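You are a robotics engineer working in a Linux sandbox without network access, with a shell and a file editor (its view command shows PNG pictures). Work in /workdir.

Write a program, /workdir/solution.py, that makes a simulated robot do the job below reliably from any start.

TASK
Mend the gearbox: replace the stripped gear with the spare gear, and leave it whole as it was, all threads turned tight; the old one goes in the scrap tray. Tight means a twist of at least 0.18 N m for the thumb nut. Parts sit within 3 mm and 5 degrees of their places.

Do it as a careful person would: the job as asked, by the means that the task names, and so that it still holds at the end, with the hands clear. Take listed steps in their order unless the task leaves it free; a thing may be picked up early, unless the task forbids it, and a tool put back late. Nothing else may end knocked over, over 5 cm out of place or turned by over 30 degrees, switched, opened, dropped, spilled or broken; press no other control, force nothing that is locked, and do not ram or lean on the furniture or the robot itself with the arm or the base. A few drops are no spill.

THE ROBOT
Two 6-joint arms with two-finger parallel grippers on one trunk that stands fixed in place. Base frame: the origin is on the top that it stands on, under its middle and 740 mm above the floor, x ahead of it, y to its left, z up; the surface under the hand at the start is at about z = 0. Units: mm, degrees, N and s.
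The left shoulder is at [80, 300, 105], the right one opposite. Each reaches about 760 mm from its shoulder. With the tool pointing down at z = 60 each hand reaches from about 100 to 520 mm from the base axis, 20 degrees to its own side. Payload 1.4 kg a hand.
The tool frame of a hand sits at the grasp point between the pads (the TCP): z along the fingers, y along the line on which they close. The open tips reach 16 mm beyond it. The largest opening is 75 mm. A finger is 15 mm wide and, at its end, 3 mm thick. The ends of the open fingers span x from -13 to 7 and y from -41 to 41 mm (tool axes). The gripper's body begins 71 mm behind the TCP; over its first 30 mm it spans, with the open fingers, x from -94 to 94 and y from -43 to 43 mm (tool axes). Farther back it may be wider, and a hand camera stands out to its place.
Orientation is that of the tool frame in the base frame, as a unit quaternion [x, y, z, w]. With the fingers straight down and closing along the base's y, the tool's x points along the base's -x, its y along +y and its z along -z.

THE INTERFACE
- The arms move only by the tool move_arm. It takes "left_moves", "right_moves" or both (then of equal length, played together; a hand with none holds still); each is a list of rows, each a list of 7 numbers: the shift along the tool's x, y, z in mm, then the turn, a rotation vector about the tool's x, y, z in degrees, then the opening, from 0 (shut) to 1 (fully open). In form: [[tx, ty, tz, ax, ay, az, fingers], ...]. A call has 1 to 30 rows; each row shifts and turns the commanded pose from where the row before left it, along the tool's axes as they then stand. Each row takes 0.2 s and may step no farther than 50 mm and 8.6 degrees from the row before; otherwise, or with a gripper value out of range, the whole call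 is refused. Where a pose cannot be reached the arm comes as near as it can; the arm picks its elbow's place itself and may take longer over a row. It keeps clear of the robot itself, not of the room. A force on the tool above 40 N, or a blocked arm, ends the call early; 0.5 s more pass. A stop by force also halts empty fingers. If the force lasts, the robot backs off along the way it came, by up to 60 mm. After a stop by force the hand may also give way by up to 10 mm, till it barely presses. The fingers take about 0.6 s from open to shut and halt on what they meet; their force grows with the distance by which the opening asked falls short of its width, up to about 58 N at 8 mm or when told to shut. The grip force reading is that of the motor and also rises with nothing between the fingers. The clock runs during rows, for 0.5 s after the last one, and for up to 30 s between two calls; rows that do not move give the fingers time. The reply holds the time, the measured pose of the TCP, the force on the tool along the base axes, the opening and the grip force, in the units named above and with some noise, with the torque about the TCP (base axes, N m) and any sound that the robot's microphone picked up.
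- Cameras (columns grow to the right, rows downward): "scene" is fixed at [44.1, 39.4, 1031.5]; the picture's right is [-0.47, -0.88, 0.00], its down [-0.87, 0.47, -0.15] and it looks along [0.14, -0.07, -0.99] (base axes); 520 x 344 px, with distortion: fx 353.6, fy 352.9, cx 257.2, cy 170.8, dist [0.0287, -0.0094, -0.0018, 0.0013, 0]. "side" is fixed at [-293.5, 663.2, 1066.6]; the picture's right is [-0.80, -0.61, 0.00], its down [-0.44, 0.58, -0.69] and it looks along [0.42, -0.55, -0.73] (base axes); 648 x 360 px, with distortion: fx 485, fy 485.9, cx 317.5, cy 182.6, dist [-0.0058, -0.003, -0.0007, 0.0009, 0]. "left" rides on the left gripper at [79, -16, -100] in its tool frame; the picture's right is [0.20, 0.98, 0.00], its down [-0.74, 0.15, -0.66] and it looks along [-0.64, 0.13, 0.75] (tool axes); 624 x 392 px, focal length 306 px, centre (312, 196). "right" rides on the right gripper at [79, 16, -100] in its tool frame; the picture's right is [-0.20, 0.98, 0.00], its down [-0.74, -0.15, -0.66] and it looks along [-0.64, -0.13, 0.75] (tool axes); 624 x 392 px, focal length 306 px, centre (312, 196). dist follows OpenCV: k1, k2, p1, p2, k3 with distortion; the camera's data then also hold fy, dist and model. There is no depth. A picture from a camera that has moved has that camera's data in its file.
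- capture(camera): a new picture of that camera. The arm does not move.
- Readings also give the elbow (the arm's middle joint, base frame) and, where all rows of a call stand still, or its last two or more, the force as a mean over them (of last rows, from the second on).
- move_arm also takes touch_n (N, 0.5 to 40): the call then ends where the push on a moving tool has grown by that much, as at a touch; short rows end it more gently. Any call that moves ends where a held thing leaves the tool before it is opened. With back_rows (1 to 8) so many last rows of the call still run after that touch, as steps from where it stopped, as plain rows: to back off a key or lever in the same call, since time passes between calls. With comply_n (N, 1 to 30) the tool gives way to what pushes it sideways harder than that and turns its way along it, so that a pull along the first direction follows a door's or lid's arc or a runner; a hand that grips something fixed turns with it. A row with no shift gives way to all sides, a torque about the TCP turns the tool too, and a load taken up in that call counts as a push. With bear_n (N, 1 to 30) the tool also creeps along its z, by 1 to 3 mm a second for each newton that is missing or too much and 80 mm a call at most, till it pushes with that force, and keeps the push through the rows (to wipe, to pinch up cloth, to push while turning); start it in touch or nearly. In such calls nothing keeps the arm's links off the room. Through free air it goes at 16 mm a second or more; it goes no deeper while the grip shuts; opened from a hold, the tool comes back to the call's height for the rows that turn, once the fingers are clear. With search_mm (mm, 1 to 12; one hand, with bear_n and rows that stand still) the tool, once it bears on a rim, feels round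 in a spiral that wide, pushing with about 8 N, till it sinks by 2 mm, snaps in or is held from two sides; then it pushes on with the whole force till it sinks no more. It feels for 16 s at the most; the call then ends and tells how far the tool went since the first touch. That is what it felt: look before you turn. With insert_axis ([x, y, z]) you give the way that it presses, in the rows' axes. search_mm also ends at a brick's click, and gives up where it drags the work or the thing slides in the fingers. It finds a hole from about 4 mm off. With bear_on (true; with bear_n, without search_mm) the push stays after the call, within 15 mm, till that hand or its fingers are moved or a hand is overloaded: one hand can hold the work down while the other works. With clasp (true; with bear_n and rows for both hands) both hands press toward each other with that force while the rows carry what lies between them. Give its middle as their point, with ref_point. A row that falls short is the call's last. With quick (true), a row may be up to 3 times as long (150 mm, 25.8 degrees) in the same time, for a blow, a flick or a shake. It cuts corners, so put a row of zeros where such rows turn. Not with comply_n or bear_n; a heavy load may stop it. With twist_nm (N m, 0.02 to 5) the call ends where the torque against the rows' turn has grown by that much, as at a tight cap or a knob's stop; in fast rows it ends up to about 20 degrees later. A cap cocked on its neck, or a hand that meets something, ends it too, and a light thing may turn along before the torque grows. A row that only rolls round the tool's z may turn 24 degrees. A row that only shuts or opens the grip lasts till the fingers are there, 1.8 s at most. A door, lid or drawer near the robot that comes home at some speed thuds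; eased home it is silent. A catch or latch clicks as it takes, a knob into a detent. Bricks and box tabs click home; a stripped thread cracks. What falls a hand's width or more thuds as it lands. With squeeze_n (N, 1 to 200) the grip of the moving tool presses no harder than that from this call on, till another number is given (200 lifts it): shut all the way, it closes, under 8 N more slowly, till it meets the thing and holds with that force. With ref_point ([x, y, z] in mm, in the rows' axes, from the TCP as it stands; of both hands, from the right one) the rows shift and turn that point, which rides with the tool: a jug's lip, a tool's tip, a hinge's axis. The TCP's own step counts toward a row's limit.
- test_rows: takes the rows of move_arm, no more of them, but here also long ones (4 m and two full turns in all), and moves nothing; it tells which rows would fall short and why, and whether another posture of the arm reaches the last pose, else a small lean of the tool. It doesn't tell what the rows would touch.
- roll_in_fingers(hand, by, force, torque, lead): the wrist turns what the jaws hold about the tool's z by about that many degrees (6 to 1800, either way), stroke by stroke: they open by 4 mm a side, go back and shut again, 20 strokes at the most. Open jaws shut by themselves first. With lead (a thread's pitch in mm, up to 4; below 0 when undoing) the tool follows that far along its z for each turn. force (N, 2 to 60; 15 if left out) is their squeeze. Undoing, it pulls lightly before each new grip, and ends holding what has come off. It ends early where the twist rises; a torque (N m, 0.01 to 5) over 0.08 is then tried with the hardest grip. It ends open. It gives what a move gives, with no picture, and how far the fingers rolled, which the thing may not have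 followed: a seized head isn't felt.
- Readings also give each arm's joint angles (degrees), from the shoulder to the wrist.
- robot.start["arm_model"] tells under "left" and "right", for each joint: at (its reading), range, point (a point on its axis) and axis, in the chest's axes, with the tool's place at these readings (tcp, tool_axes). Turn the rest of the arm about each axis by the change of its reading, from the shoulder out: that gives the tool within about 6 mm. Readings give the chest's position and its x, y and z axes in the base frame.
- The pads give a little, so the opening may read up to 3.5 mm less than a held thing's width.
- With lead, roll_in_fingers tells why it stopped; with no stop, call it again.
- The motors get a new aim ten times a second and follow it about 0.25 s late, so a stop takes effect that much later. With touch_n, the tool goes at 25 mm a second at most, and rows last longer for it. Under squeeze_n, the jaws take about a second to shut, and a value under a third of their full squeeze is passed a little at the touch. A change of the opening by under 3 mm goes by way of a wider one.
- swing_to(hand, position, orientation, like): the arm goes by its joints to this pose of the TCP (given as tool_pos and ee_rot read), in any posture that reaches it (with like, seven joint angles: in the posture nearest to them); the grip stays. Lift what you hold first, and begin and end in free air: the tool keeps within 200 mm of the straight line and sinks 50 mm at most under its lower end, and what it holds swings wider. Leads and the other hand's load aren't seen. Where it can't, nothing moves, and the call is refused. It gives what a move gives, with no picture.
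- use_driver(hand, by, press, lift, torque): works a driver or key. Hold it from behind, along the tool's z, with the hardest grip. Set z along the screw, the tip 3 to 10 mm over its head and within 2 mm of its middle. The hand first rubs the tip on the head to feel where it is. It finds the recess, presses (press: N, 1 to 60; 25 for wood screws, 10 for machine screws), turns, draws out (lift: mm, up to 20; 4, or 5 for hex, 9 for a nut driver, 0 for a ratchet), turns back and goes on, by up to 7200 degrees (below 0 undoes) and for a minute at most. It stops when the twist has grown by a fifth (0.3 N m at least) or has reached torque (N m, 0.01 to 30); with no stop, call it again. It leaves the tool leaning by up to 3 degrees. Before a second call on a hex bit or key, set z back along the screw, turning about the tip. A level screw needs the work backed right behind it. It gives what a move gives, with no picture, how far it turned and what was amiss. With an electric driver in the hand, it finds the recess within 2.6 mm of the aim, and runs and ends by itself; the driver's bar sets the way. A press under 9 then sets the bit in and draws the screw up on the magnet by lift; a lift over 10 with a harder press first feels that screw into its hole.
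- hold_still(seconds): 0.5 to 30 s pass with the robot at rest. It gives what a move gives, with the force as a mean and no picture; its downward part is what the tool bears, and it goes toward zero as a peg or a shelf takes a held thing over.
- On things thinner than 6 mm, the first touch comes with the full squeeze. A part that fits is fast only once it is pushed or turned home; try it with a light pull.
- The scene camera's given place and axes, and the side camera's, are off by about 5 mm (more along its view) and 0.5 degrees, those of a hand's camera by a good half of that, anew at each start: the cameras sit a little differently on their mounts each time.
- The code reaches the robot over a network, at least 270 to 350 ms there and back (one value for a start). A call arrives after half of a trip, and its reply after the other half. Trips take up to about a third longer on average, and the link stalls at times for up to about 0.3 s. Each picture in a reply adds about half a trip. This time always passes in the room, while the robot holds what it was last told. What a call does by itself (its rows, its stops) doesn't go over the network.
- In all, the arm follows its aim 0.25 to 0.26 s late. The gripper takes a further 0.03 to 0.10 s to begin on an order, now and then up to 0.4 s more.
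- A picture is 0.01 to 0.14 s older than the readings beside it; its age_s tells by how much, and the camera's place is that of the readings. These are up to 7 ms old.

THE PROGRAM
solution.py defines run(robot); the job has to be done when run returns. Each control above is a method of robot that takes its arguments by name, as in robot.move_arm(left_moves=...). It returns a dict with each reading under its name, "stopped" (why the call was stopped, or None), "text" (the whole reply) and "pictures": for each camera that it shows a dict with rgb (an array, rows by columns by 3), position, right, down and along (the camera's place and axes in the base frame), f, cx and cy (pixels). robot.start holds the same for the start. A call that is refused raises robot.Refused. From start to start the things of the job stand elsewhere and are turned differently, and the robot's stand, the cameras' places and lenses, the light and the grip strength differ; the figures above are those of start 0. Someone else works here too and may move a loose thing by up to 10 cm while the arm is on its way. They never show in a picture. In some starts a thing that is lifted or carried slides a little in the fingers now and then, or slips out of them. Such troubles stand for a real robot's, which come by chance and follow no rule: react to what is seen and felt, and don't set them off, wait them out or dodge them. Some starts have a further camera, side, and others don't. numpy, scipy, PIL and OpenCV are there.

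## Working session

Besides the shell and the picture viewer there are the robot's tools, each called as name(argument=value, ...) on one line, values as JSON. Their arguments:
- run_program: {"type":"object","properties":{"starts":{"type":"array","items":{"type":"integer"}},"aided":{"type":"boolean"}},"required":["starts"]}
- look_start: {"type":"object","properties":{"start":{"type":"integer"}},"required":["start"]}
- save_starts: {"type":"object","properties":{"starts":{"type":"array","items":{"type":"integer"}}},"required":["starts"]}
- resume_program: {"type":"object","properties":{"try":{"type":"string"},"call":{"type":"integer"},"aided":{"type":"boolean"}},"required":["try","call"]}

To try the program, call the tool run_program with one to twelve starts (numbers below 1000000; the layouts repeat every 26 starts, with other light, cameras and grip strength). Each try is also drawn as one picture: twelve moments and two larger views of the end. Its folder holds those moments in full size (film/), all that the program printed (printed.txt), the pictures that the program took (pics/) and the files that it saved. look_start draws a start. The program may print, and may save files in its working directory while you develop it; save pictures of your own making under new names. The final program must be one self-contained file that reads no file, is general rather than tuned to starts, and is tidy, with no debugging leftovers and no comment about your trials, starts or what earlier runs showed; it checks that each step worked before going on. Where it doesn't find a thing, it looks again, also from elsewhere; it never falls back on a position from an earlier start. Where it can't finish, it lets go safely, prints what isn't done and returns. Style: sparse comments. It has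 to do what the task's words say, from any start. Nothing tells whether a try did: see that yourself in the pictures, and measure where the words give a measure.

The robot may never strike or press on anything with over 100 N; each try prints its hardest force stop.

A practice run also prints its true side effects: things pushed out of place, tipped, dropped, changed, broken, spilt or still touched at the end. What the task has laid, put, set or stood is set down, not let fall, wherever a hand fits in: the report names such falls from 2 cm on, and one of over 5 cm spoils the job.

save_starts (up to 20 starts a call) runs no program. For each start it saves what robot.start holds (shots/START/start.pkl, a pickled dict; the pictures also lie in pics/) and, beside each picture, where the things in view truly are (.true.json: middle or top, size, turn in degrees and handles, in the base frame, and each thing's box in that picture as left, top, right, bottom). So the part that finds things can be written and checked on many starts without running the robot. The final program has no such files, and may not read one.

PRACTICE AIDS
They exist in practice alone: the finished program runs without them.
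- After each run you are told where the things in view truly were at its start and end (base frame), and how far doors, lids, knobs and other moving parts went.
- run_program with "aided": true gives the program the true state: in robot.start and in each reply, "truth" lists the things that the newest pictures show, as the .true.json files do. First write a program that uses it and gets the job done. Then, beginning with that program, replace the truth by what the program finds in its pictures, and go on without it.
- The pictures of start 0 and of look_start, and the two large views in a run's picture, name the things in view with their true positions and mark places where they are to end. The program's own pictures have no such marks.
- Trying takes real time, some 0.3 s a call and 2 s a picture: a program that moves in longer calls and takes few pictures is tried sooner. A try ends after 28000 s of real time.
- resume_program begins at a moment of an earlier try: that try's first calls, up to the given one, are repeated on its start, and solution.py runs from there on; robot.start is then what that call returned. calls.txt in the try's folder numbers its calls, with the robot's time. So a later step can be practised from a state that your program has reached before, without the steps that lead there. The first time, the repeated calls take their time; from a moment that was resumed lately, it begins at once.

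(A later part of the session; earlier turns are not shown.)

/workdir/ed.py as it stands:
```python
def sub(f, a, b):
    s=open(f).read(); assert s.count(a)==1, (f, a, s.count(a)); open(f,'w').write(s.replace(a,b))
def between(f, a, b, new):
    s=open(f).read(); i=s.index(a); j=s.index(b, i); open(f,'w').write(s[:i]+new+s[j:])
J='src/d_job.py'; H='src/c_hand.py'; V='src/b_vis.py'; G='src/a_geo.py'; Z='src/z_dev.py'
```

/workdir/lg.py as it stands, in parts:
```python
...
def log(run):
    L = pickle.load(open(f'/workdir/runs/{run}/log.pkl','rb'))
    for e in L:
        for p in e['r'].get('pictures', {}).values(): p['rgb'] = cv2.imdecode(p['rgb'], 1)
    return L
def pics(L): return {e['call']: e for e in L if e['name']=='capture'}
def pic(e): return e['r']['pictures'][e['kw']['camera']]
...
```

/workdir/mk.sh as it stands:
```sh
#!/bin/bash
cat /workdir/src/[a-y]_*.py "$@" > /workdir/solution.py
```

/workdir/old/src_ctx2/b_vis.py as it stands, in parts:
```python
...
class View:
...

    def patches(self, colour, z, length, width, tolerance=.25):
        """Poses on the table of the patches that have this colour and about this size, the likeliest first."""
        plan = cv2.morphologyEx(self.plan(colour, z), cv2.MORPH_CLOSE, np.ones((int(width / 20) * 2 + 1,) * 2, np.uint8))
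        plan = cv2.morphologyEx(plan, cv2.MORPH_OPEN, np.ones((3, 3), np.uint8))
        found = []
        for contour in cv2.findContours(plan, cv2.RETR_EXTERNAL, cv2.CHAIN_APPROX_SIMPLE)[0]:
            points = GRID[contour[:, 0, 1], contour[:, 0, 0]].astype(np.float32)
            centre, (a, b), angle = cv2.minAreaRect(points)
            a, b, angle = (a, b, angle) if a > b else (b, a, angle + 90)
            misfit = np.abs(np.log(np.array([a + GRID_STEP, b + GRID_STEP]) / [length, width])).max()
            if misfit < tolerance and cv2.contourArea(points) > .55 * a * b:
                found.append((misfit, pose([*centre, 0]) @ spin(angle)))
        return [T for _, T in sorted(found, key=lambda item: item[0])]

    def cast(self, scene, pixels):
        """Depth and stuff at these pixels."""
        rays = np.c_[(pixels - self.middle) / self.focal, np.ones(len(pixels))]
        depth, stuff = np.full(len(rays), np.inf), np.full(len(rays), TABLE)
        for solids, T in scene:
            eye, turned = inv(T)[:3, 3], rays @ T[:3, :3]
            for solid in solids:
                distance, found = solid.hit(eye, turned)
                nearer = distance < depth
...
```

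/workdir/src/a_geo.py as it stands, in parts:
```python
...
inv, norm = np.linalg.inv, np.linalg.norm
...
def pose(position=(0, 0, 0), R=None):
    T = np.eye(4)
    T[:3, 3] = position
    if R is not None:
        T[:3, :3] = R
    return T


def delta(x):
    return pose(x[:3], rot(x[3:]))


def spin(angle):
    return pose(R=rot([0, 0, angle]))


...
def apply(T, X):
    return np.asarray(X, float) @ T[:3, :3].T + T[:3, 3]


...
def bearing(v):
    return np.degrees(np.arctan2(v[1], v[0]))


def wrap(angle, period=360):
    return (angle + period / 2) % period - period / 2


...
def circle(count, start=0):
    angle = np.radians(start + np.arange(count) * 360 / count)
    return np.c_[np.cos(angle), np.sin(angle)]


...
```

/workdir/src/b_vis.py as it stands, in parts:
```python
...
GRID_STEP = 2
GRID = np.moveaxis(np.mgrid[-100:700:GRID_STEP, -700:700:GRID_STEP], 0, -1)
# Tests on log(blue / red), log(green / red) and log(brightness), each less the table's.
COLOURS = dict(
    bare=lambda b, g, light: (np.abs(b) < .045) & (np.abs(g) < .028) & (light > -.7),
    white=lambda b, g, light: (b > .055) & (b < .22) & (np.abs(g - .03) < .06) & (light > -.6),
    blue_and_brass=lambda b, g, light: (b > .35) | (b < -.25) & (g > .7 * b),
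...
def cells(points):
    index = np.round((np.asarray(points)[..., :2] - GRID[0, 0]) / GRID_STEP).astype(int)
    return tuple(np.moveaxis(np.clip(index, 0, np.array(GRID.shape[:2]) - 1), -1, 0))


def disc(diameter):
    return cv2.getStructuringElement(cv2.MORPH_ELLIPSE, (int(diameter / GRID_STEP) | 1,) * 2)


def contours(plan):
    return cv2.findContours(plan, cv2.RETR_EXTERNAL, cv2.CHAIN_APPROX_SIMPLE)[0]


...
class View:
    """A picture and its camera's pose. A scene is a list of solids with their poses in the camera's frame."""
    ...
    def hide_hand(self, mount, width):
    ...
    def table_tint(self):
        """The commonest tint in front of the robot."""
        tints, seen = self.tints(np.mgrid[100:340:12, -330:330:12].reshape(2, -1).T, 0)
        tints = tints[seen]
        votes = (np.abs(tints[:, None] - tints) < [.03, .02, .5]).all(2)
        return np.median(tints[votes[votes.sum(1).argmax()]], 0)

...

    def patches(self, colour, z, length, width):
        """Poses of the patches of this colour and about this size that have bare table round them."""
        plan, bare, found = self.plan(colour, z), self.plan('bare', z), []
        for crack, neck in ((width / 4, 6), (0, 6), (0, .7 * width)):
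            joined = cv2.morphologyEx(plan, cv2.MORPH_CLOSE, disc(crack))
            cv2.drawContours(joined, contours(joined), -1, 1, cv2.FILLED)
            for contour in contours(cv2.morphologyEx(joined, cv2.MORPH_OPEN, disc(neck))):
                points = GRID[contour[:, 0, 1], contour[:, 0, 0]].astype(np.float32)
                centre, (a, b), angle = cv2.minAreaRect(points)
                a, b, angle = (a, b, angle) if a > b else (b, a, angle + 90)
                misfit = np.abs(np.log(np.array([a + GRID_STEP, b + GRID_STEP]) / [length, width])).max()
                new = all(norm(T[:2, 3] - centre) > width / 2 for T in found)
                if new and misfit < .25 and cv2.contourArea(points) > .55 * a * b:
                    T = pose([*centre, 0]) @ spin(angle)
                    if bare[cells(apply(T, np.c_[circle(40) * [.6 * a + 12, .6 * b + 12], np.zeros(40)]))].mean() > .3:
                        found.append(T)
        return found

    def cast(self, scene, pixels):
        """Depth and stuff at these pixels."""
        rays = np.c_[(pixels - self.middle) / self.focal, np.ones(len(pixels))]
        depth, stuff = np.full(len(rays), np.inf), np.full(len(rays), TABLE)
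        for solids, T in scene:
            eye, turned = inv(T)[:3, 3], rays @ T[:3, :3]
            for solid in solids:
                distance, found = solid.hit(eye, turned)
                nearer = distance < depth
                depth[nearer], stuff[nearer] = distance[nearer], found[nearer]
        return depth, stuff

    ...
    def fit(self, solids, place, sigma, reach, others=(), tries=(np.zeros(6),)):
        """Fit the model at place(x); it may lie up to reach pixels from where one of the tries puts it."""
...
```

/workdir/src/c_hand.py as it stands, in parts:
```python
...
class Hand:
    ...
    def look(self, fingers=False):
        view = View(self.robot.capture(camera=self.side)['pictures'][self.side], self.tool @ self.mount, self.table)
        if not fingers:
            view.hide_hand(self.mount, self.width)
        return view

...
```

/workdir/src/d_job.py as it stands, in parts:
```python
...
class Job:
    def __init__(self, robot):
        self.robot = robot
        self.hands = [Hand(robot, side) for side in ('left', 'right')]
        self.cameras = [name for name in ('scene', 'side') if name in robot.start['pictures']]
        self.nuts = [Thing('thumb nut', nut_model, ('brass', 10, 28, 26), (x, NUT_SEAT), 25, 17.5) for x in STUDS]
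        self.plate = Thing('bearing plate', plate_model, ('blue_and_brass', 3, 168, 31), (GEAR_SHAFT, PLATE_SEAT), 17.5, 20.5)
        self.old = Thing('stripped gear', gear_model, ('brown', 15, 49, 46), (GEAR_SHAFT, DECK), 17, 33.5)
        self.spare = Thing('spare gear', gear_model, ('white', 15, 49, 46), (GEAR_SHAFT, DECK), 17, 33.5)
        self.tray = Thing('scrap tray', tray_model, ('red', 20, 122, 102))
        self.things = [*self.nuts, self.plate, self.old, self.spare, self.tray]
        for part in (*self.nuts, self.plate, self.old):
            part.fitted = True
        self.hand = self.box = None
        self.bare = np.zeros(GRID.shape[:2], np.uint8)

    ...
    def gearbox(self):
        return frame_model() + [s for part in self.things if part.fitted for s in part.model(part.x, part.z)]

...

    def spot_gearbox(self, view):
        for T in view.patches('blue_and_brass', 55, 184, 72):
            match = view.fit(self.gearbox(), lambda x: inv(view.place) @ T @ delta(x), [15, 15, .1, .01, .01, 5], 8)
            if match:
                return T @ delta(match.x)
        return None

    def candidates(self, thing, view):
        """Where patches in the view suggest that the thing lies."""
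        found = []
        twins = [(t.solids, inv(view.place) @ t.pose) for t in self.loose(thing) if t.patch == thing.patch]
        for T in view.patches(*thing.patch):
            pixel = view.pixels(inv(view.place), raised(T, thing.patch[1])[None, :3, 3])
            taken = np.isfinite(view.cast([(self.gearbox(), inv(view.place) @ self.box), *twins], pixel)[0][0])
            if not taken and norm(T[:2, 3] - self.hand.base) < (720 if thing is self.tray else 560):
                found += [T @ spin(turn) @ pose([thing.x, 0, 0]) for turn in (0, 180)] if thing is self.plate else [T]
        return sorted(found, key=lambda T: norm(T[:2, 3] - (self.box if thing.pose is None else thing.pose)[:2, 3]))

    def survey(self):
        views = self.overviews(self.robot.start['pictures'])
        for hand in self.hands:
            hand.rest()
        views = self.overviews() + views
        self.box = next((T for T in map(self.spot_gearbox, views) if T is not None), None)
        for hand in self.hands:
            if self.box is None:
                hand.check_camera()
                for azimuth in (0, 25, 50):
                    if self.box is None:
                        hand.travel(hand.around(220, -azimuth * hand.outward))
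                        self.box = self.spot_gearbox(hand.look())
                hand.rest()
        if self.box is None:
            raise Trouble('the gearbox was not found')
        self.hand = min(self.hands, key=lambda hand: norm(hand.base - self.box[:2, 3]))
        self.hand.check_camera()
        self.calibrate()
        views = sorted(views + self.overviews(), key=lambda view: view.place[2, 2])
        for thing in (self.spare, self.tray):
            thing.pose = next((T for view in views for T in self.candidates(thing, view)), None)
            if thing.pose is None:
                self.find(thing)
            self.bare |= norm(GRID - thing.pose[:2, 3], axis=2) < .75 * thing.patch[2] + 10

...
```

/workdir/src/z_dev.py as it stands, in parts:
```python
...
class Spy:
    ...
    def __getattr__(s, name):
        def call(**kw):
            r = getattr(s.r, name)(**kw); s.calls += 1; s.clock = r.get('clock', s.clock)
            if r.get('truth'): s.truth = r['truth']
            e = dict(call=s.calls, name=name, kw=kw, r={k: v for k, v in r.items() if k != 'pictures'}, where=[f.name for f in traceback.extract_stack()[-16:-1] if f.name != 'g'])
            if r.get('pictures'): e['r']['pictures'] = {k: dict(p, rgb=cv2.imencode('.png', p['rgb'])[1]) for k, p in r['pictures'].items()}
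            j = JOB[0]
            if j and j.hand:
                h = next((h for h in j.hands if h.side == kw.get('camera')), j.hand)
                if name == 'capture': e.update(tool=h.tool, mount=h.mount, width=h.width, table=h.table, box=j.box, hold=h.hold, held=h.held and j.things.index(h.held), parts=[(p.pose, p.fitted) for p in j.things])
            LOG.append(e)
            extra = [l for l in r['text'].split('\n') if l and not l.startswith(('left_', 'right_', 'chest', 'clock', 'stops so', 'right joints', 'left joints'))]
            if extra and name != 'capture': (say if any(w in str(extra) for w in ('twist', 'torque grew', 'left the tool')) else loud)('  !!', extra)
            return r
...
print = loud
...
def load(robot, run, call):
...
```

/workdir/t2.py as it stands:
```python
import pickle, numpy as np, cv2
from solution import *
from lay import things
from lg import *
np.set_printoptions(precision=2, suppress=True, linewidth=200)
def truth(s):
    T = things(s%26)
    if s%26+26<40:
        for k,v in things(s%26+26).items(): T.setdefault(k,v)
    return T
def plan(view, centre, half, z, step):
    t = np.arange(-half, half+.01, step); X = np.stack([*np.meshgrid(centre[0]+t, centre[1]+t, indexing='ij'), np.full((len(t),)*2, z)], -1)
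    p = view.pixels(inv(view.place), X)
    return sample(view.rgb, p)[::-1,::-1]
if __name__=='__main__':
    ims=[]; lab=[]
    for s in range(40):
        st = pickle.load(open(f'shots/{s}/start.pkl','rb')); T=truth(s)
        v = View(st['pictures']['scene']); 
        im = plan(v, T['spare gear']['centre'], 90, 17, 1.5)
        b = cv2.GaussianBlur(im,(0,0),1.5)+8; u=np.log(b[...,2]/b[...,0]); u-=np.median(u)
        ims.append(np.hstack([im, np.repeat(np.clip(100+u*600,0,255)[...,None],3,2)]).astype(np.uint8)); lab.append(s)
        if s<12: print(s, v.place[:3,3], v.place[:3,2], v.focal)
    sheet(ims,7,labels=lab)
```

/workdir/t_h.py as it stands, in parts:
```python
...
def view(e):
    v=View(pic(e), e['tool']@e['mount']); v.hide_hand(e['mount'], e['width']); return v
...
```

View /workdir/v/a.png

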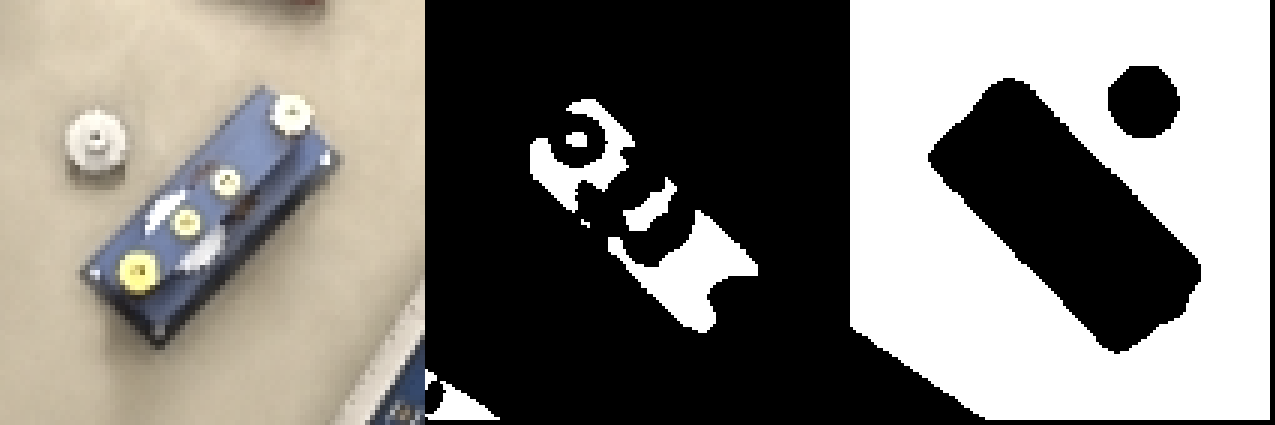

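```bash
cd /workdir && python3 - <<'E'
from ed import *
between(V,"    def patches(self","    def cast(",'''    def patches(self, colour, z, length, width, tolerance=.25):
        """Poses of the patches of about this size that show this colour and have bare table round them."""
        own, bare, found = self.plan(colour, z), self.plan('bare', z), []
        other = self.plan('any', z) - bare
        for plan, crack, neck in ((own, width / 4, 6), (own, 0, 6), (own, 0, .7 * width), (other, 0, 6), (other, 0, .7 * width)):
            joined = cv2.morphologyEx(plan, cv2.MORPH_CLOSE, disc(crack))
            cv2.drawContours(joined, contours(joined), -1, 1, cv2.FILLED)
            for contour in contours(cv2.morphologyEx(joined, cv2.MORPH_OPEN, disc(neck))):
                points = GRID[contour[:, 0, 1], contour[:, 0, 0]].astype(np.float32)
                centre, (a, b), angle = cv2.minAreaRect(points)
                a, b, angle = (a, b, angle) if a > b else (b, a, angle + 90)
                misfit = np.abs(np.log(np.array([a + GRID_STEP, b + GRID_STEP]) / [length, width])).max()
                new = all(norm(T[:2, 3] - centre) > width / 2 for T in found)
                if new and misfit < tolerance and cv2.contourArea(points) > .55 * a * b:
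                    T, ring = pose([*centre, 0]) @ spin(angle), np.c_[circle(40) * [a, b], np.zeros(40)]
                    around = cells(apply(T, ring * (.6 + 12 / np.array([a, b, 1]))))
                    within = cells(apply(T, np.vstack([ring * share for share in (.15, .3, .42)])))
                    if bare[around].mean() > .3 and own[within].mean() > .15:
                        found.append(T)
        return found

''')
sub(V,"COLOURS = dict(\n","COLOURS = dict(\n    any=lambda b, g, light: True,\n")
between(J,"    def spot_gearbox(self","    def candidates(",'''    def spot_gearbox(self, view, close=False):
        tries = [np.array([x, 0., 0, 0, 0, turn]) for x in (0, -25, 25) for turn in (0, -7, 7)][:9 if close else 1]
        for T in view.patches('blue_and_brass', 55, 186, 80, .6 if close else .25):
            match = view.fit(self.gearbox(), lambda x: inv(view.place) @ T @ delta(x), [25, 25, 5, 2, 2, 8],
                             44 if close else 8, tries=tries)
            if match.share > .45 and match.count > 100:
                return pose([*(T @ delta(match.x))[:2, 3], 0]) @ spin(bearing((T @ delta(match.x))[:2, 0]))
        return None

''')
sub(J,"self.box = self.spot_gearbox(hand.look())","self.box = self.spot_gearbox(hand.look(), close=True)")
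E
./mk.sh src/z_dev.py; cat > t10.py <<'E'
from replay import *
import t2, time, glob
from builtins import print
def err(T,s):
    t=t2.truth(s)['bearing plate']; return None if T is None else np.r_[T[:2,3]-t['centre'][:2], S.wrap(S.bearing(T[:2,0])-t['yaw'],180)].round(1)
P=lg.pics(lg.log('016_start42'))
job=S.Job(R)
for k in (5,6):
    v=S.View(lg.pic(P[k])); v.table=v.table_tint(); print(k, err(job.spot_gearbox(v),16))
for k in (10,12,14,20,22,24):
    if k in (10,20): v=S.View(lg.pic(P[k-2])); table=v.table_tint()
    p=lg.pic(P[k]); v=S.View(p, None, table); h=job.hands[k>15]; v.hide_hand(h.mount,75); t0=time.time(); print(k, len(v.patches('blue_and_brass', 55, 186, 80, .6)), err(job.spot_gearbox(v,True),16), time.time()-t0)
for s in range(40):
    st = pickle.load(open(f'shots/{s}/start.pkl','rb')); out=[]
    for c in ('scene','side'):
        if c in st['pictures']:
            v=S.View(st['pictures'][c]); v.table=v.table_tint(); out.append(err(job.spot_gearbox(v),s))
    print(s,*out,end=' | ')
E
python3 t10.py
```

```text
5 [ 7.3 16.  -0.3]
6 [-6.8  0.2 -0.2]
10 0 None 0.12122011184692383
12 1 [ 0.6 -7.9  3.1] 0.48111915588378906
14 1 [-18.9 -14.4   3.1] 0.4360928535461426
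20 1 None 0.46688103675842285
22 0 None 0.11713647842407227
24 0 None 0.11874270439147949
0 [12.6  0.4  0.4] [3.6 4.8 0.1] | 1 [-1.3  1.  -0.1] [-2.4 -2.5  0.1] | 2 [5.  8.4 0. ] [-5.4  3.5  0. ] | 3 [-0.1 -5.8 -0.1] [-0.4  1.7  0.2] | 4 [ 7.8 -3.2  0.5] [ 9.1 -5.2  0. ] | 5 [-2.7 11.6  0.1] [ 7.3 -5.4  0.2] | 6 [ 3.9 -6.3  0.8] [-3.7 -5.9 -0.1] | 7 [2.9 5.3 0.4] [-7.5 -0.6 -0.5] | 8 [ 4.9  4.  -0.1] [4.1 1.  0.2] | 9 [12.2  9.9  0.1] None | 10 [-4.5  8.4  0.6] [8.1 8.3 0.4] | 11 [-14.   -1.9   0. ] [ 3.2 -6.7  0.1] | 12 [-3.5 -5.6 -0.5] [-2.3  0.5  0.2] | 13 [ 7.  -1.9 -0. ] [4.3 1.5 0.1] | 14 [-4.7  1.2  0. ] None | 15 [ 1.9 -1.7  0.3] [ 3.6  1.1 -0.3] | 16 [10.3  2.6  0.5] None | 17 [ 15.7 -16.2  -0.3] [ 7.3 -3.8 -0.2] | 18 [ 1.4 -2.6 -0.1] [-1.6  2.5 -0. ] | 19 [3.6 2.6 0.7] None | 20 [5.5 7.5 0.1] None | 21 [ 8.1  1.2 -0. ] [4.2 2.7 0.2] | 22 [-5.8  5.1  0.1] None | 23 [-0.8 -1.7  0.9] [ 3.2 -2.8 -0.1] | 24 [ 2.9 -2.7 -0.4] [ 2.6 -1.9  0.3] | 25 [-6.3 -0.8 -0.1] None | 26 [ 3.2 -0.1  0.2] [7.  3.2 0.3] | 27 [-2.1  7.9 -0.7] None | 28 [ 2.6  0.8 -0.3] [-10.   -9.7  -0.4] | 29 [-9.5 12.2 -0.1] [-5.7  3.   0.1] | 30 [-1.8 -0.9 -0.3] [ 9.4 -1.7  0.3] | 31 [-3.5 -8.  -0.3] [ 3.6 -0.4  0.1] | 32 [ 4.2 -6.6  0.1] None | 33 [-0.1  6.9  0.4] [ 3.8  1.1 -0.2] | 34 [-2.2 -3.9  0.4] [ 2.4 -3.1 -0.1] | 35 [ 8.4 -2.5  0.5] None | 36 [2.3 6.  0.1] [ 1.6 -5.8 -0.2] | 37 [11.4 -2.9  0.1] [2.6 0.5 0.6] | 38 [0.3 0.2 0.8] [-2.   6.   0.4] | 39 [ 0.2 -5.6  0.1] [1.9 4.3 0.2] | 
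```

```bash
cd /workdir && wc -l src/*.py && cat src/a_geo.py src/b_vis.py
```

```text
  126 src/a_geo.py
  364 src/b_vis.py
  202 src/c_hand.py
  589 src/d_job.py
   87 src/z_dev.py
 1368 total
"""Replace the stripped gear of the gearbox. Units are mm, degrees and N; poses are 4x4 matrices."""
import cv2
import numpy as np
from scipy.spatial.transform import Rotation

inv, norm = np.linalg.inv, np.linalg.norm


class Trouble(Exception):
    """A step cannot be finished."""


# ---------------------------------------------------------------- geometry

def rot(vector):
    return cv2.Rodrigues(np.radians(np.array(vector, float)))[0]


def rotvec(R):
    return Rotation.from_matrix(R).as_rotvec(degrees=True)


def pose(position=(0, 0, 0), R=None):
    T = np.eye(4)
    T[:3, 3] = position
    if R is not None:
        T[:3, :3] = R
    return T


def delta(x):
    return pose(x[:3], rot(x[3:]))


def spin(angle):
    return pose(R=rot([0, 0, angle]))


def raised(T, height):
    return pose([0, 0, height]) @ T


def apply(T, X):
    return np.asarray(X, float) @ T[:3, :3].T + T[:3, 3]


def gap(A, B):
    """Shift and turn, in base axes, that take pose A to pose B."""
    return np.r_[B[:3, 3] - A[:3, 3], rotvec(B[:3, :3] @ A[:3, :3].T)]


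def nudged(T, x):
    return pose(T[:3, 3] + x[:3], rot(x[3:]) @ T[:3, :3])


def bearing(v):
    return np.degrees(np.arctan2(v[1], v[0]))


def wrap(angle, period=360):
    return (angle + period / 2) % period - period / 2


def slant(T):
    return np.degrees(np.arccos(np.clip(T[2, 2], -1, 1)))


def circle(count, start=0):
    angle = np.radians(start + np.arange(count) * 360 / count)
    return np.c_[np.cos(angle), np.sin(angle)]


DOWN = pose(R=np.diag([-1., 1, -1]))


def refine(residual, x, sigma, weight=1, scale=None, rounds=4):
    """Gauss-Newton with a zero-mean prior; with a scale, large residuals count less."""
    for _ in range(rounds):
        r = residual(x)
        J = np.stack([(residual(x + .01 * e) - r) / .01 for e in np.eye(len(x))], 1)
        w = weight * np.ones(len(r))
        if scale:
            w /= (1 + (r / scale) ** 2) ** 2 * 4 * scale ** 2
        H = J.T @ (J * w[:, None]) + np.diag(1 / sigma ** 2)
        x = x - np.linalg.solve(H, J.T @ (w * r) + x / sigma ** 2)
    return x, H


JOINTS = [0, 1, 3, 4, 5, 6]


class Kinematics:
    def __init__(self, start, side):
        model, chest = start['arm_model'][side], np.array(start['chest position'])
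        self.zero, self.limits = np.array(model['at'])[JOINTS], np.array(model['range'])[JOINTS]
        self.points = np.array(model['point'])[JOINTS] + chest
        self.axes = np.array(model['axis'])[JOINTS]
        self.axes /= norm(self.axes, axis=1)[:, None]
        self.tool = pose(model['tcp'] + chest, Rotation.from_matrix(np.array(model['tool_axes']).T).as_matrix())

    def chain(self, q):
        T, axes, points = np.eye(4), [], []
        for axis, point, angle in zip(self.axes, self.points, q - self.zero):
            axes.append(T[:3, :3] @ axis)
            points.append(apply(T, point))
            R = rot(axis * angle)
            T = T @ pose(point - R @ point, R)
        return T @ self.tool, np.array(axes), np.array(points)

    def forward(self, q):
        return self.chain(q)[0]

    def inverse(self, goal, q):
        """Joint angles near q for the pose, or None."""
        for _ in range(30):
            T, axes, points = self.chain(q)
            error = gap(T, goal)
            if np.abs(error).max() < 1e-3:
                return q
            J = np.vstack([np.radians(np.cross(axes, T[:3, 3] - points).T), axes.T])
            step = np.linalg.solve(J.T @ J + 1e-4 * np.eye(6), J.T @ error)
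            q = q + step * min(1, 20 / np.abs(step).max())
        return None

    def margin(self, q):
        return -99 if q is None else np.minimum(q - self.limits[:, 0], self.limits[:, 1] - q).min()


# ---------------------------------------------------------------- models of the things

TABLE, BLUE, DARK, BRASS, STEEL, WHITE, HOLE, OTHER = range(8)
BLUENESS = np.array([-.15, 1, .25, -1, .15, 0, np.nan, np.nan])


class Solid:
    """An upright cylinder of radius a or, with b, a slab of half sides a and b with round corners."""

    def __init__(self, stuff, z0, z1, x, a, b=None, corner=None, hole=0, edges=True):
        self.round = b is None
        b, corner = (a, a) if self.round else (b, corner)
        self.stuff, self.z0, self.z1, self.hole, self.edges = stuff, z0, z1, hole, edges
        self.centre, self.radius = np.array([x, 0.]), corner
        flat = np.array([a - corner, b - corner])
        sides = circle(24)
        self.normals = np.vstack([np.c_[sides, np.zeros(24)], [[0, 0, 1], [0, 0, -1]]])
        self.offsets = np.r_[sides @ self.centre + np.abs(sides) @ flat + corner, z1, -z0]
        count = 4 * max(4, int(corner))
        outward = [circle(count, 180 / count)[:count if corner > 1 else 0]]
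        rim = [np.sign(outward[0]) * flat + corner * outward[0]]
        for axis, half, length in ((np.array([0, 1]), b, flat[0]), (np.array([1, 0]), a, flat[1])):
            along = np.linspace(-length, length, int(length / 1.5) + 2)[1:-1, None] * axis[::-1]
            for sign in (1, -1):
                rim.append(along + sign * half * axis)
                outward.append(np.tile(sign * axis, (len(along), 1)))
        self.rim, self.outward = np.vstack(rim) + self.centre, np.vstack(outward)

    def lines(self, eye):
        """Points on the edges as seen from the eye, and the edges' directions there."""
        def level(points, outward, z):
            return np.c_[points, np.full(len(points), z), -outward[:, 1], outward[:, 0], np.zeros(len(points))]
        rows = [level(self.rim, self.outward, z) for z in (self.z1, self.z0)]
        if self.round:
            towards = eye[:2] - self.centre
            spread = np.degrees(np.arccos(min(1, self.radius / norm(towards))))
            for angle in (bearing(towards) + spread, bearing(towards) - spread):
                x, y = self.centre + self.radius * circle(1, angle)[0]
                rows.append([[x, y, z, 0, 0, 1] for z in np.linspace(self.z0, self.z1, 8)[1:-1]])
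        if self.hole:
            rows.append(level(self.centre + self.hole * circle(12), circle(12), self.z1))
        return np.vstack(rows)

    def hit(self, eye, rays):
        rate = rays @ self.normals.T
        t = (self.offsets - self.normals @ eye) / np.where(np.abs(rate) < 1e-9, 1e-9, rate)
        enter, leave = np.where(rate < 0, t, -np.inf).max(1), np.where(rate >= 0, t, np.inf).min(1)
        enter = np.where((enter < leave) & (enter > 0), enter, np.inf)
        stuff = np.full(len(rays), self.stuff)
        if self.hole:
            X = eye + rays * np.minimum(enter, 1e4)[:, None]
            stuff[(norm(X[:, :2] - self.centre, axis=1) < self.hole) & (X[:, 2] > self.z1 - .01)] = HOLE
        return enter, stuff


# Gearbox frame: origin on the table under the plate's middle, x from the pinion to the output gear.
STUDS, GEAR_SHAFT, OUTPUT_SHAFT = (-72, 72), -10.75, 27.05
DECK, PLATE_SEAT, NUT_SEAT, STUD_TOP, SHAFT_TOP = 52, 81.7, 85.5, 94, 87.5


def nut_model(x=0, z=0):
    return [Solid(BRASS, z + 5.5, z + 13.6, x, 12.55, hole=3.4), Solid(OTHER, z, z + 5.5, x, 7, edges=False)]


def plate_model(x=0, z=0):
    """The origin is under the bush of the gear that is to be replaced."""
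    bushes = [Solid(BRASS, z + 3.8, z + 13, x + u, 8.75, hole=3.2) for u in (0, OUTPUT_SHAFT - GEAR_SHAFT)]
    return [Solid(BLUE, z, z + 3.8, x - GEAR_SHAFT, 83.8, 13.85, 7)] + bushes


def gear_model(x=0, z=0):
    return [Solid(OTHER, z + 9, z + 17, x, 24, edges=False), Solid(OTHER, z, z + 28, x, 8.5, edges=False)]


TEETH, ROOT, WHEEL_TOP = 30, 20.63, 17
GEAR_BORE = [Solid(WHITE, WHEEL_TOP, 28, 0, 8.5, hole=3.2), Solid(WHITE, 9, WHEEL_TOP, 0, 26, edges=False)]


def tray_model():
    return [Solid(BRASS, 0, 28, 0, 60, 50, 10)]


def frame_model():
    solids = [Solid(DARK, 0, 4.5, 0, 96, 40.2, .5), Solid(BLUE, 48.3, DECK, 0, 86.1, 32, 7)]
    bulk = [(DECK, 60, OUTPUT_SHAFT, 28.5), (DECK, 80, OUTPUT_SHAFT, 8), (DECK, 69, -44, 12)]
    bulk += [(DECK, SHAFT_TOP, x, 3) for x in (GEAR_SHAFT, OUTPUT_SHAFT)]
    for x in STUDS:
        bulk += [(DECK, PLATE_SEAT, x, 6), (PLATE_SEAT, STUD_TOP, x, 3)]
        solids.append(Solid(DARK, 5, 47, x, 7, 18, .5, edges=False))
    return solids + [Solid(OTHER, *shape, edges=False) for shape in bulk]


# In the tool frame, y counted from the pad: the fingers' hulls, and their outlines as the hand camera sees them.
FINGER_HULLS = [
    np.array([[8, 0, 13.5], [8, 2.3, 13.5], [3, -1.2, 14.5], [-6, -1.5, 11], [-6, 2, 11], [8, 6.8, -13], [8, 0, -13],
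              [-25, 0, -13], [-25, 7, -13]]),
    np.array([[8, 6.8, -13], [8, 0, -13], [-25, 0, -13], [-25, 7, -13], [8, 23.5, -52], [8, 25, -60], [8, 3, -60],
              [-70, 1, -62], [-70, 20, -62]])]
FINGER_OUTLINES = np.array([
    [[-40.1, .72, -28.93], [-8.81, -1.06, 7.97], [3.35, -.92, 13.78], [7.67, .09, 13.02], [7.79, 1.74, 12.76],
     [7.65, 6.52, -13.54], [7.86, 18.37, -42.18]],
    [[-40.1, .83, -28.92], [-4.46, -1.14, 10.92], [3.39, -.42, 13.61], [7.47, .11, 12.86], [7.94, 1.86, 12.83],
     [7.83, 6.6, -13.41], [7.98, 18.47, -42.15]]])


# ---------------------------------------------------------------- pictures

def sample(image, pixels):
    count = pixels.size // 2
    grid = np.resize(pixels.astype(np.float32), (count // 512 + 1, 512, 2))
    values = cv2.remap(image, grid, None, cv2.INTER_LINEAR, borderMode=cv2.BORDER_REPLICATE)
    return values.reshape(grid.size // 2, -1)[:count].reshape(pixels.shape[:-1] + image.shape[2:])


def given_pose(picture):
    axes = np.c_[picture['right'], picture['down'], picture['along']]
    return pose(picture['position'], Rotation.from_matrix(axes).as_matrix())


GRID_STEP = 2
GRID = np.moveaxis(np.mgrid[-100:700:GRID_STEP, -700:700:GRID_STEP], 0, -1)

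# Tests on log(blue / red), log(green / red) and log(brightness), each less the table's.
COLOURS = dict(
    any=lambda b, g, light: True,
    bare=lambda b, g, light: (np.abs(b) < .045) & (np.abs(g) < .028) & (light > -.7),
    white=lambda b, g, light: (b > .055) & (b < .22) & (np.abs(g - .03) < .06) & (light > -.6),
    blue_and_brass=lambda b, g, light: (b > .35) | (b < -.25) & (g > .7 * b),
    red=lambda b, g, light: (g < -.4) & (g < .7 * b),
    brass=lambda b, g, light: (b < -.25) & (g > .36 * b),
    brown=lambda b, g, light: (b < -.25) & (g < .3 * b) & (g > .7 * b))


def cells(points):
    index = np.round((np.asarray(points)[..., :2] - GRID[0, 0]) / GRID_STEP).astype(int)
    return tuple(np.moveaxis(np.clip(index, 0, np.array(GRID.shape[:2]) - 1), -1, 0))


def disc(diameter):
    return cv2.getStructuringElement(cv2.MORPH_ELLIPSE, (int(diameter / GRID_STEP) | 1,) * 2)


def contours(plan):
    return cv2.findContours(plan, cv2.RETR_EXTERNAL, cv2.CHAIN_APPROX_SIMPLE)[0]


class Match:
    """A fitted model: its parameters, their information matrix, and the share of its edge points found."""

    def __init__(self, x, information=None, share=0., count=0):
        self.x, self.information, self.share, self.count = x, information, share, count

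    def __bool__(self):
        return bool(self.share > .6 and self.count >= 15)


class View:
    """A picture and its camera's pose. A scene is a list of solids with their poses in the camera's frame."""

    def __init__(self, picture, place=None, table=None):
        self.place = given_pose(picture) if place is None else place
        self.focal = np.array([picture['f'], picture.get('fy', picture['f'])])
        self.middle = np.array([picture['cx'], picture['cy']]) - .5
        self.lens = picture.get('dist')
        self.rgb = picture['rgb'].astype(np.float32)
        r, g, b = cv2.split(cv2.GaussianBlur(self.rgb, (0, 0), .7))
        self.cues = np.dstack([np.clip((b - r) / (r + g + b + 20) / .3, -1, 1), np.log(r + g + b + 30)])
        r, g, b = np.log([r + 8, g + 8, b + 8])
        self.tint, self.table = np.dstack([b - r, g - r, (r + g + b) / 3]), table
        self.mask = np.ones(r.shape, np.uint8)
        self.mask[3:-3, 3:-3] = 0

    def pixels(self, T, X):
        Y = apply(T, X)
        p = Y[..., :2] / np.maximum(Y[..., 2:], 1)
        if self.lens is not None:
            k1, k2, p1, p2, k3 = self.lens
            r2 = np.minimum((p ** 2).sum(-1, keepdims=True), 1.5)
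            p = p * (1 + r2 * (k1 + r2 * (k2 + r2 * k3)) + 2 * (p @ [[p2], [p1]])) + r2 * [p2, p1]
        return p * self.focal + self.middle

    def hidden(self, pixels):
        column, row = np.moveaxis(np.clip(np.round(pixels), 0, np.array(self.mask.shape[::-1]) - 1).astype(int), -1, 0)
        return self.mask[row, column] > 0

    def hide_hand(self, mount, width):
        half, sign = width / 2, np.sign(mount[1, 3])
        hulls = [(hull + [0, half, 0]) * [1, k, 1] for hull in FINGER_HULLS for k in (1, -1)]
        for ys, zs in (((-half - 25, 38 - half), (-59, -80)), ((-45, half + 22), (-67, -85))):
            hulls.append([[x, sign * y, z] for x in (7, -60) for y in ys for z in zs])
        hand = np.zeros_like(self.mask)
        for hull in hulls:
            cv2.fillConvexPoly(hand, cv2.convexHull(np.round(self.pixels(inv(mount), hull)).astype(np.int32)), 1)
        hand[int(.93 * len(hand)):] = 1
        self.mask |= cv2.dilate(hand, np.ones((3, 3), np.uint8))

    def tints(self, points, z):
        """The tints of these points at this height, and whether they are in sight."""
        X = np.concatenate([points, np.full(points.shape[:-1] + (1,), z)], -1)
        p = self.pixels(inv(self.place), X)
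        return sample(self.tint, p), ~self.hidden(p) & ((X - self.place[:3, 3]) @ self.place[:3, 2] > 20)

    def table_tint(self):
        """The commonest tint in front of the robot."""
        tints, seen = self.tints(np.mgrid[100:340:12, -330:330:12].reshape(2, -1).T, 0)
        tints = tints[seen]
        votes = (np.abs(tints[:, None] - tints) < [.03, .02, .5]).all(2)
        return np.median(tints[votes[votes.sum(1).argmax()]], 0)

    def plan(self, colour, z):
        """Where on the GRID this colour is seen, were everything at this height."""
        tints, seen = self.tints(GRID, z)
        return (COLOURS[colour](*np.moveaxis(tints - self.table, -1, 0)) & seen).astype(np.uint8)

    def patches(self, colour, z, length, width, tolerance=.25):
        """Poses of the patches of about this size that show this colour and have bare table round them."""
        own, bare, found = self.plan(colour, z), self.plan('bare', z), []
        other = self.plan('any', z) - bare
        for plan, crack, neck in ((own, width / 4, 6), (own, 0, 6), (own, 0, .7 * width), (other, 0, 6), (other, 0, .7 * width)):
            joined = cv2.morphologyEx(plan, cv2.MORPH_CLOSE, disc(crack))
            cv2.drawContours(joined, contours(joined), -1, 1, cv2.FILLED)
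            for contour in contours(cv2.morphologyEx(joined, cv2.MORPH_OPEN, disc(neck))):
                points = GRID[contour[:, 0, 1], contour[:, 0, 0]].astype(np.float32)
                centre, (a, b), angle = cv2.minAreaRect(points)
                a, b, angle = (a, b, angle) if a > b else (b, a, angle + 90)
                misfit = np.abs(np.log(np.array([a + GRID_STEP, b + GRID_STEP]) / [length, width])).max()
                new = all(norm(T[:2, 3] - centre) > width / 2 for T in found)
                if new and misfit < tolerance and cv2.contourArea(points) > .55 * a * b:
                    T, ring = pose([*centre, 0]) @ spin(angle), np.c_[circle(40) * [a, b], np.zeros(40)]
                    around = cells(apply(T, ring * (.6 + 12 / np.array([a, b, 1]))))
                    within = cells(apply(T, np.vstack([ring * share for share in (.15, .3, .42)])))
                    if bare[around].mean() > .3 and own[within].mean() > .15:
                        found.append(T)
        return found

    def cast(self, scene, pixels):
        """Depth and stuff at these pixels."""
        rays = np.c_[(pixels - self.middle) / self.focal, np.ones(len(pixels))]
        depth, stuff = np.full(len(rays), np.inf), np.full(len(rays), TABLE)
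        for solids, T in scene:
            eye, turned = inv(T)[:3, 3], rays @ T[:3, :3]
            for solid in solids:
                distance, found = solid.hit(eye, turned)
                nearer = distance < depth
                depth[nearer], stuff[nearer] = distance[nearer], found[nearer]
        return depth, stuff

    def across(self, T, lines):
        """Pixels of edge points, and the directions across the edges."""
        p = self.pixels(T, lines[:, :3])
        along = self.pixels(T, lines[:, :3] + .1 * lines[:, 3:]) - p
        return p, along[:, ::-1] * [1, -1] / (norm(along, axis=1)[:, None] + 1e-12)

    def outline(self, solids, T, others):
        """The model's edge points that are in sight, and the step in blueness or brightness due at each."""
        lines = np.vstack([solid.lines(inv(T)[:3, 3]) for solid in solids if solid.edges])
        (p, n), z = self.across(T, lines), apply(T, lines[:, :3])[:, 2]
        keep = (z > 20) & ~(self.hidden(p) | self.hidden(p + 2 * n) | self.hidden(p - 2 * n))
        lines, p, n, z = lines[keep], p[keep], n[keep], z[keep]
        depth, stuff = self.cast([(solids, T), *others], np.vstack([p + k * n for k in (0, -.6, .6, -2.5, 2.5)]))
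        _, before, after, well_before, well_after = stuff.reshape(5, -1)
        change = np.nan_to_num(BLUENESS[after] - BLUENESS[before])
        step = np.c_[np.sign(change) * (np.abs(change) >= .7), np.zeros(len(p))]
        for dark, light in ((DARK, TABLE), (HOLE, BRASS), (HOLE, WHITE), (DARK, WHITE)):
            step[:, 1] += 1. * ((before == dark) & (after == light)) - ((after == dark) & (before == light))
        keep = (depth[:len(p)] > z - 1.5) & (before == well_before) & (after == well_after) & step.any(1)
        return lines[keep], step[keep]

    def edges(self, p, n, step, reach):
        """The picture's edges nearest to these pixels, and how clear they are."""
        t = np.arange(-reach, reach + .01, .5)
        P, half = p[:, None] + t[:, None] * n[:, None], 1.25 * n[:, None]
        rise = ((sample(self.cues, P + half) - sample(self.cues, P - half)) * step[:, None]).sum(2) * ~self.hidden(P)
        best = (rise * (1 - .35 * (t / reach) ** 2)).argmax(1)
        clear = np.clip((rise[np.arange(len(p)), best] - .08) / .2, 0, 1)
        p, t = p + t[best][:, None] * n, np.arange(-3, 3.01, .25)
        colours = sample(self.rgb, p[:, None] + t[:, None] * n[:, None])
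        profile = (colours * (colours[:, -7:].mean(1) - colours[:, :7].mean(1))[:, None]).sum(2)
        slope = (profile[:, 4:] - profile[:, :-4])[:, 3:-3]
        weight = np.clip(slope - .5 * slope.max(1)[:, None], 0, None)
        return p + (weight @ t[5:-5] / (weight.sum(1) + 1e-6))[:, None] * n, clear

    def roots(self, T, others, reach):
        """Like edges, for a gear's root circle: where the pattern of the teeth begins."""
        outward = circle(TEETH)
        lines = np.c_[ROOT * outward, np.full(TEETH, WHEEL_TOP), outward[:, ::-1] * [-1, 1], np.zeros(TEETH)]
        radii = ROOT + np.arange(-reach / 2 - 1.5, reach / 2 + 1.51, .125)
        around = circle(8 * TEETH)[(8 * np.arange(TEETH)[:, None] + np.arange(-7, 8)) % (8 * TEETH)]
        X = radii[:, None, None] * around[:, None]
        P = self.pixels(T, np.concatenate([X, np.full(X.shape[:-1] + (1,), WHEEL_TOP)], -1))
        colours = sample(self.rgb, P)
        wave = np.exp(1j * np.pi / 4 * np.arange(-7, 8)) * (8 - np.abs(np.arange(-7, 8))) / 32
        strength = norm(np.einsum('krac,a->krc', colours, wave), axis=2) / (norm(colours.mean((1, 2)), axis=1) + 20)[:, None]
        rise = strength[:, 12:] - strength[:, :-12] - .5 * strength[:, :-12]
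        best = rise.argmax(1)[:, None] + np.arange(13)
        slope = np.clip(np.diff(np.take_along_axis(strength, best, 1)), 0, None) ** 2 + 1e-12
        radius = (slope * (radii[best[:, 1:]] - .0625)).sum(1) / slope.sum(1)
        found = self.pixels(T, np.c_[radius[:, None] * outward, lines[:, 2]])
        depth = self.cast([([Solid(OTHER, WHEEL_TOP, 28, 0, 8.5)], T), *others], self.pixels(T, lines[:, :3]))[0]
        keep = (depth > apply(T, lines[:, :3])[:, 2]) & ~self.hidden(P[:, len(radii) // 2 - 8::8, 2:-2][:, :4]).any((1, 2))
        return lines[keep], found[keep], np.clip((rise.max(1) - .01) / .03, 0, 1)[keep]

    def trace(self, lines, step, T, reach):
        return (lines, *self.edges(*self.across(T, lines), step, reach))

    def snap(self, trace, place, x, sigma, stages):
        """Change the pose place(x) till the model's edge points lie where trace(pose, reach) finds them."""
        for reach, scale in stages:
            lines, found, clear = trace(place(x), reach)
            if len(lines) < 10:
                return Match(x)
            n = self.across(place(x), lines)[1]

            def residual(y):
                return ((self.pixels(place(y), lines[:, :3]) - found) * n).sum(1)
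            x, information = refine(residual, x, sigma, clear, scale)
        good = (np.abs(residual(x)) < 1) & (clear > .3)
        return Match(x, information, good.mean(), good.sum())

    def fit_gear(self, place, sigma, reach, others=(), tries=(np.zeros(6),)):
        def trace(T, span):
            bore = self.trace(*self.outline(GEAR_BORE, T, others), T, min(span, 4))
            return [np.concatenate(both) for both in zip(bore, self.roots(T, others, span))]
        stages = ((reach, reach / 2), (7, 3), (5, 2), (3, 1.2), (2, .8), (2, .7))
        return max((self.snap(trace, place, x, np.array(sigma, float), stages) for x in tries), key=lambda m: m.count)

    def fit(self, solids, place, sigma, reach, others=(), tries=(np.zeros(6),)):
        """Fit the model at place(x); it may lie up to reach pixels from where one of the tries puts it."""
        sigma = np.array(sigma, float)
        lines, step = self.outline(solids, place(tries[0]), others)
        if len(lines) < 10:
            return Match(tries[0])
        lines, step = lines[::len(lines) // 200 + 1], step[::len(lines) // 200 + 1]
        cues, span = cv2.GaussianBlur(self.cues, (0, 0), 1.5), 2 * np.arange(-(reach // 2), reach // 2 + 1)
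        shifts, results = np.stack(np.meshgrid(span, span), -1).reshape(-1, 1, 2), []
        for x in tries:
            p, n = self.across(place(x), lines)
            rise = ((sample(cues, p + shifts + 2.5 * n) - sample(cues, p + shifts - 2.5 * n)) * step).sum(2)
            score = (np.clip(rise, -.3, .6) * ~self.hidden(p + shifts)).mean(1)
            results.append((score.max(), x, p + shifts[score.argmax()]))
        _, x, found = max(results, key=lambda result: result[0])
        x, _ = refine(lambda y: (self.pixels(place(y), lines[:, :3]) - found).ravel(), x, sigma, .01)
        stages = ((7, 4), (5, 2.5), (3, 1.5), (2, .8), (2, .7))
        return self.snap(lambda T, span: self.trace(*self.outline(solids, T, others), T, span), place, x, sigma, stages)

    def fit_mount(self, mount, width):
        """The hand camera's true place on the gripper, from the fingers' outlines."""
        lines, sign = [], np.sign(mount[1, 3])
        for corners, k in zip(FINGER_OUTLINES, (sign, -sign)):
            corners = (corners + [0, width / 2, 0]) * [1, k, 1]
            for a, b, count in zip(corners, corners[1:], (24, 3, 0, 2, 12, 14)):
                lines += [[*(a + (b - a) * (.08 + .84 * (i + .5) / count)), *(k * (b - a) / norm(b - a))]
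                          for i in range(count)]
        lines = np.array(lines)
        shifts = np.mgrid[-6:6.1:.75, -6:6.1:.75, -14:14.1:1.5].reshape(3, -1).T
        p, n = self.pixels(pose(), apply(inv(mount), lines[:, :3]) - shifts[:, None]), self.across(inv(mount), lines)[1]
        light = cv2.GaussianBlur(self.cues[..., 1], (0, 0), 1.5)
        score = np.clip(sample(light, p + 2 * n) - sample(light, p - 2 * n), -.2, .4).mean(1)
        step = np.tile([0, 1.], (len(lines), 1))
        return self.snap(lambda T, span: self.trace(lines, step, T, span), lambda x: inv(mount @ delta(x)),
                         np.r_[shifts[score.argmax()], 0, 0, 0], np.array([3, 3, 6, .15, .15, .15]),
                         ((5, 2), (3, 1), (2, .5)))
```

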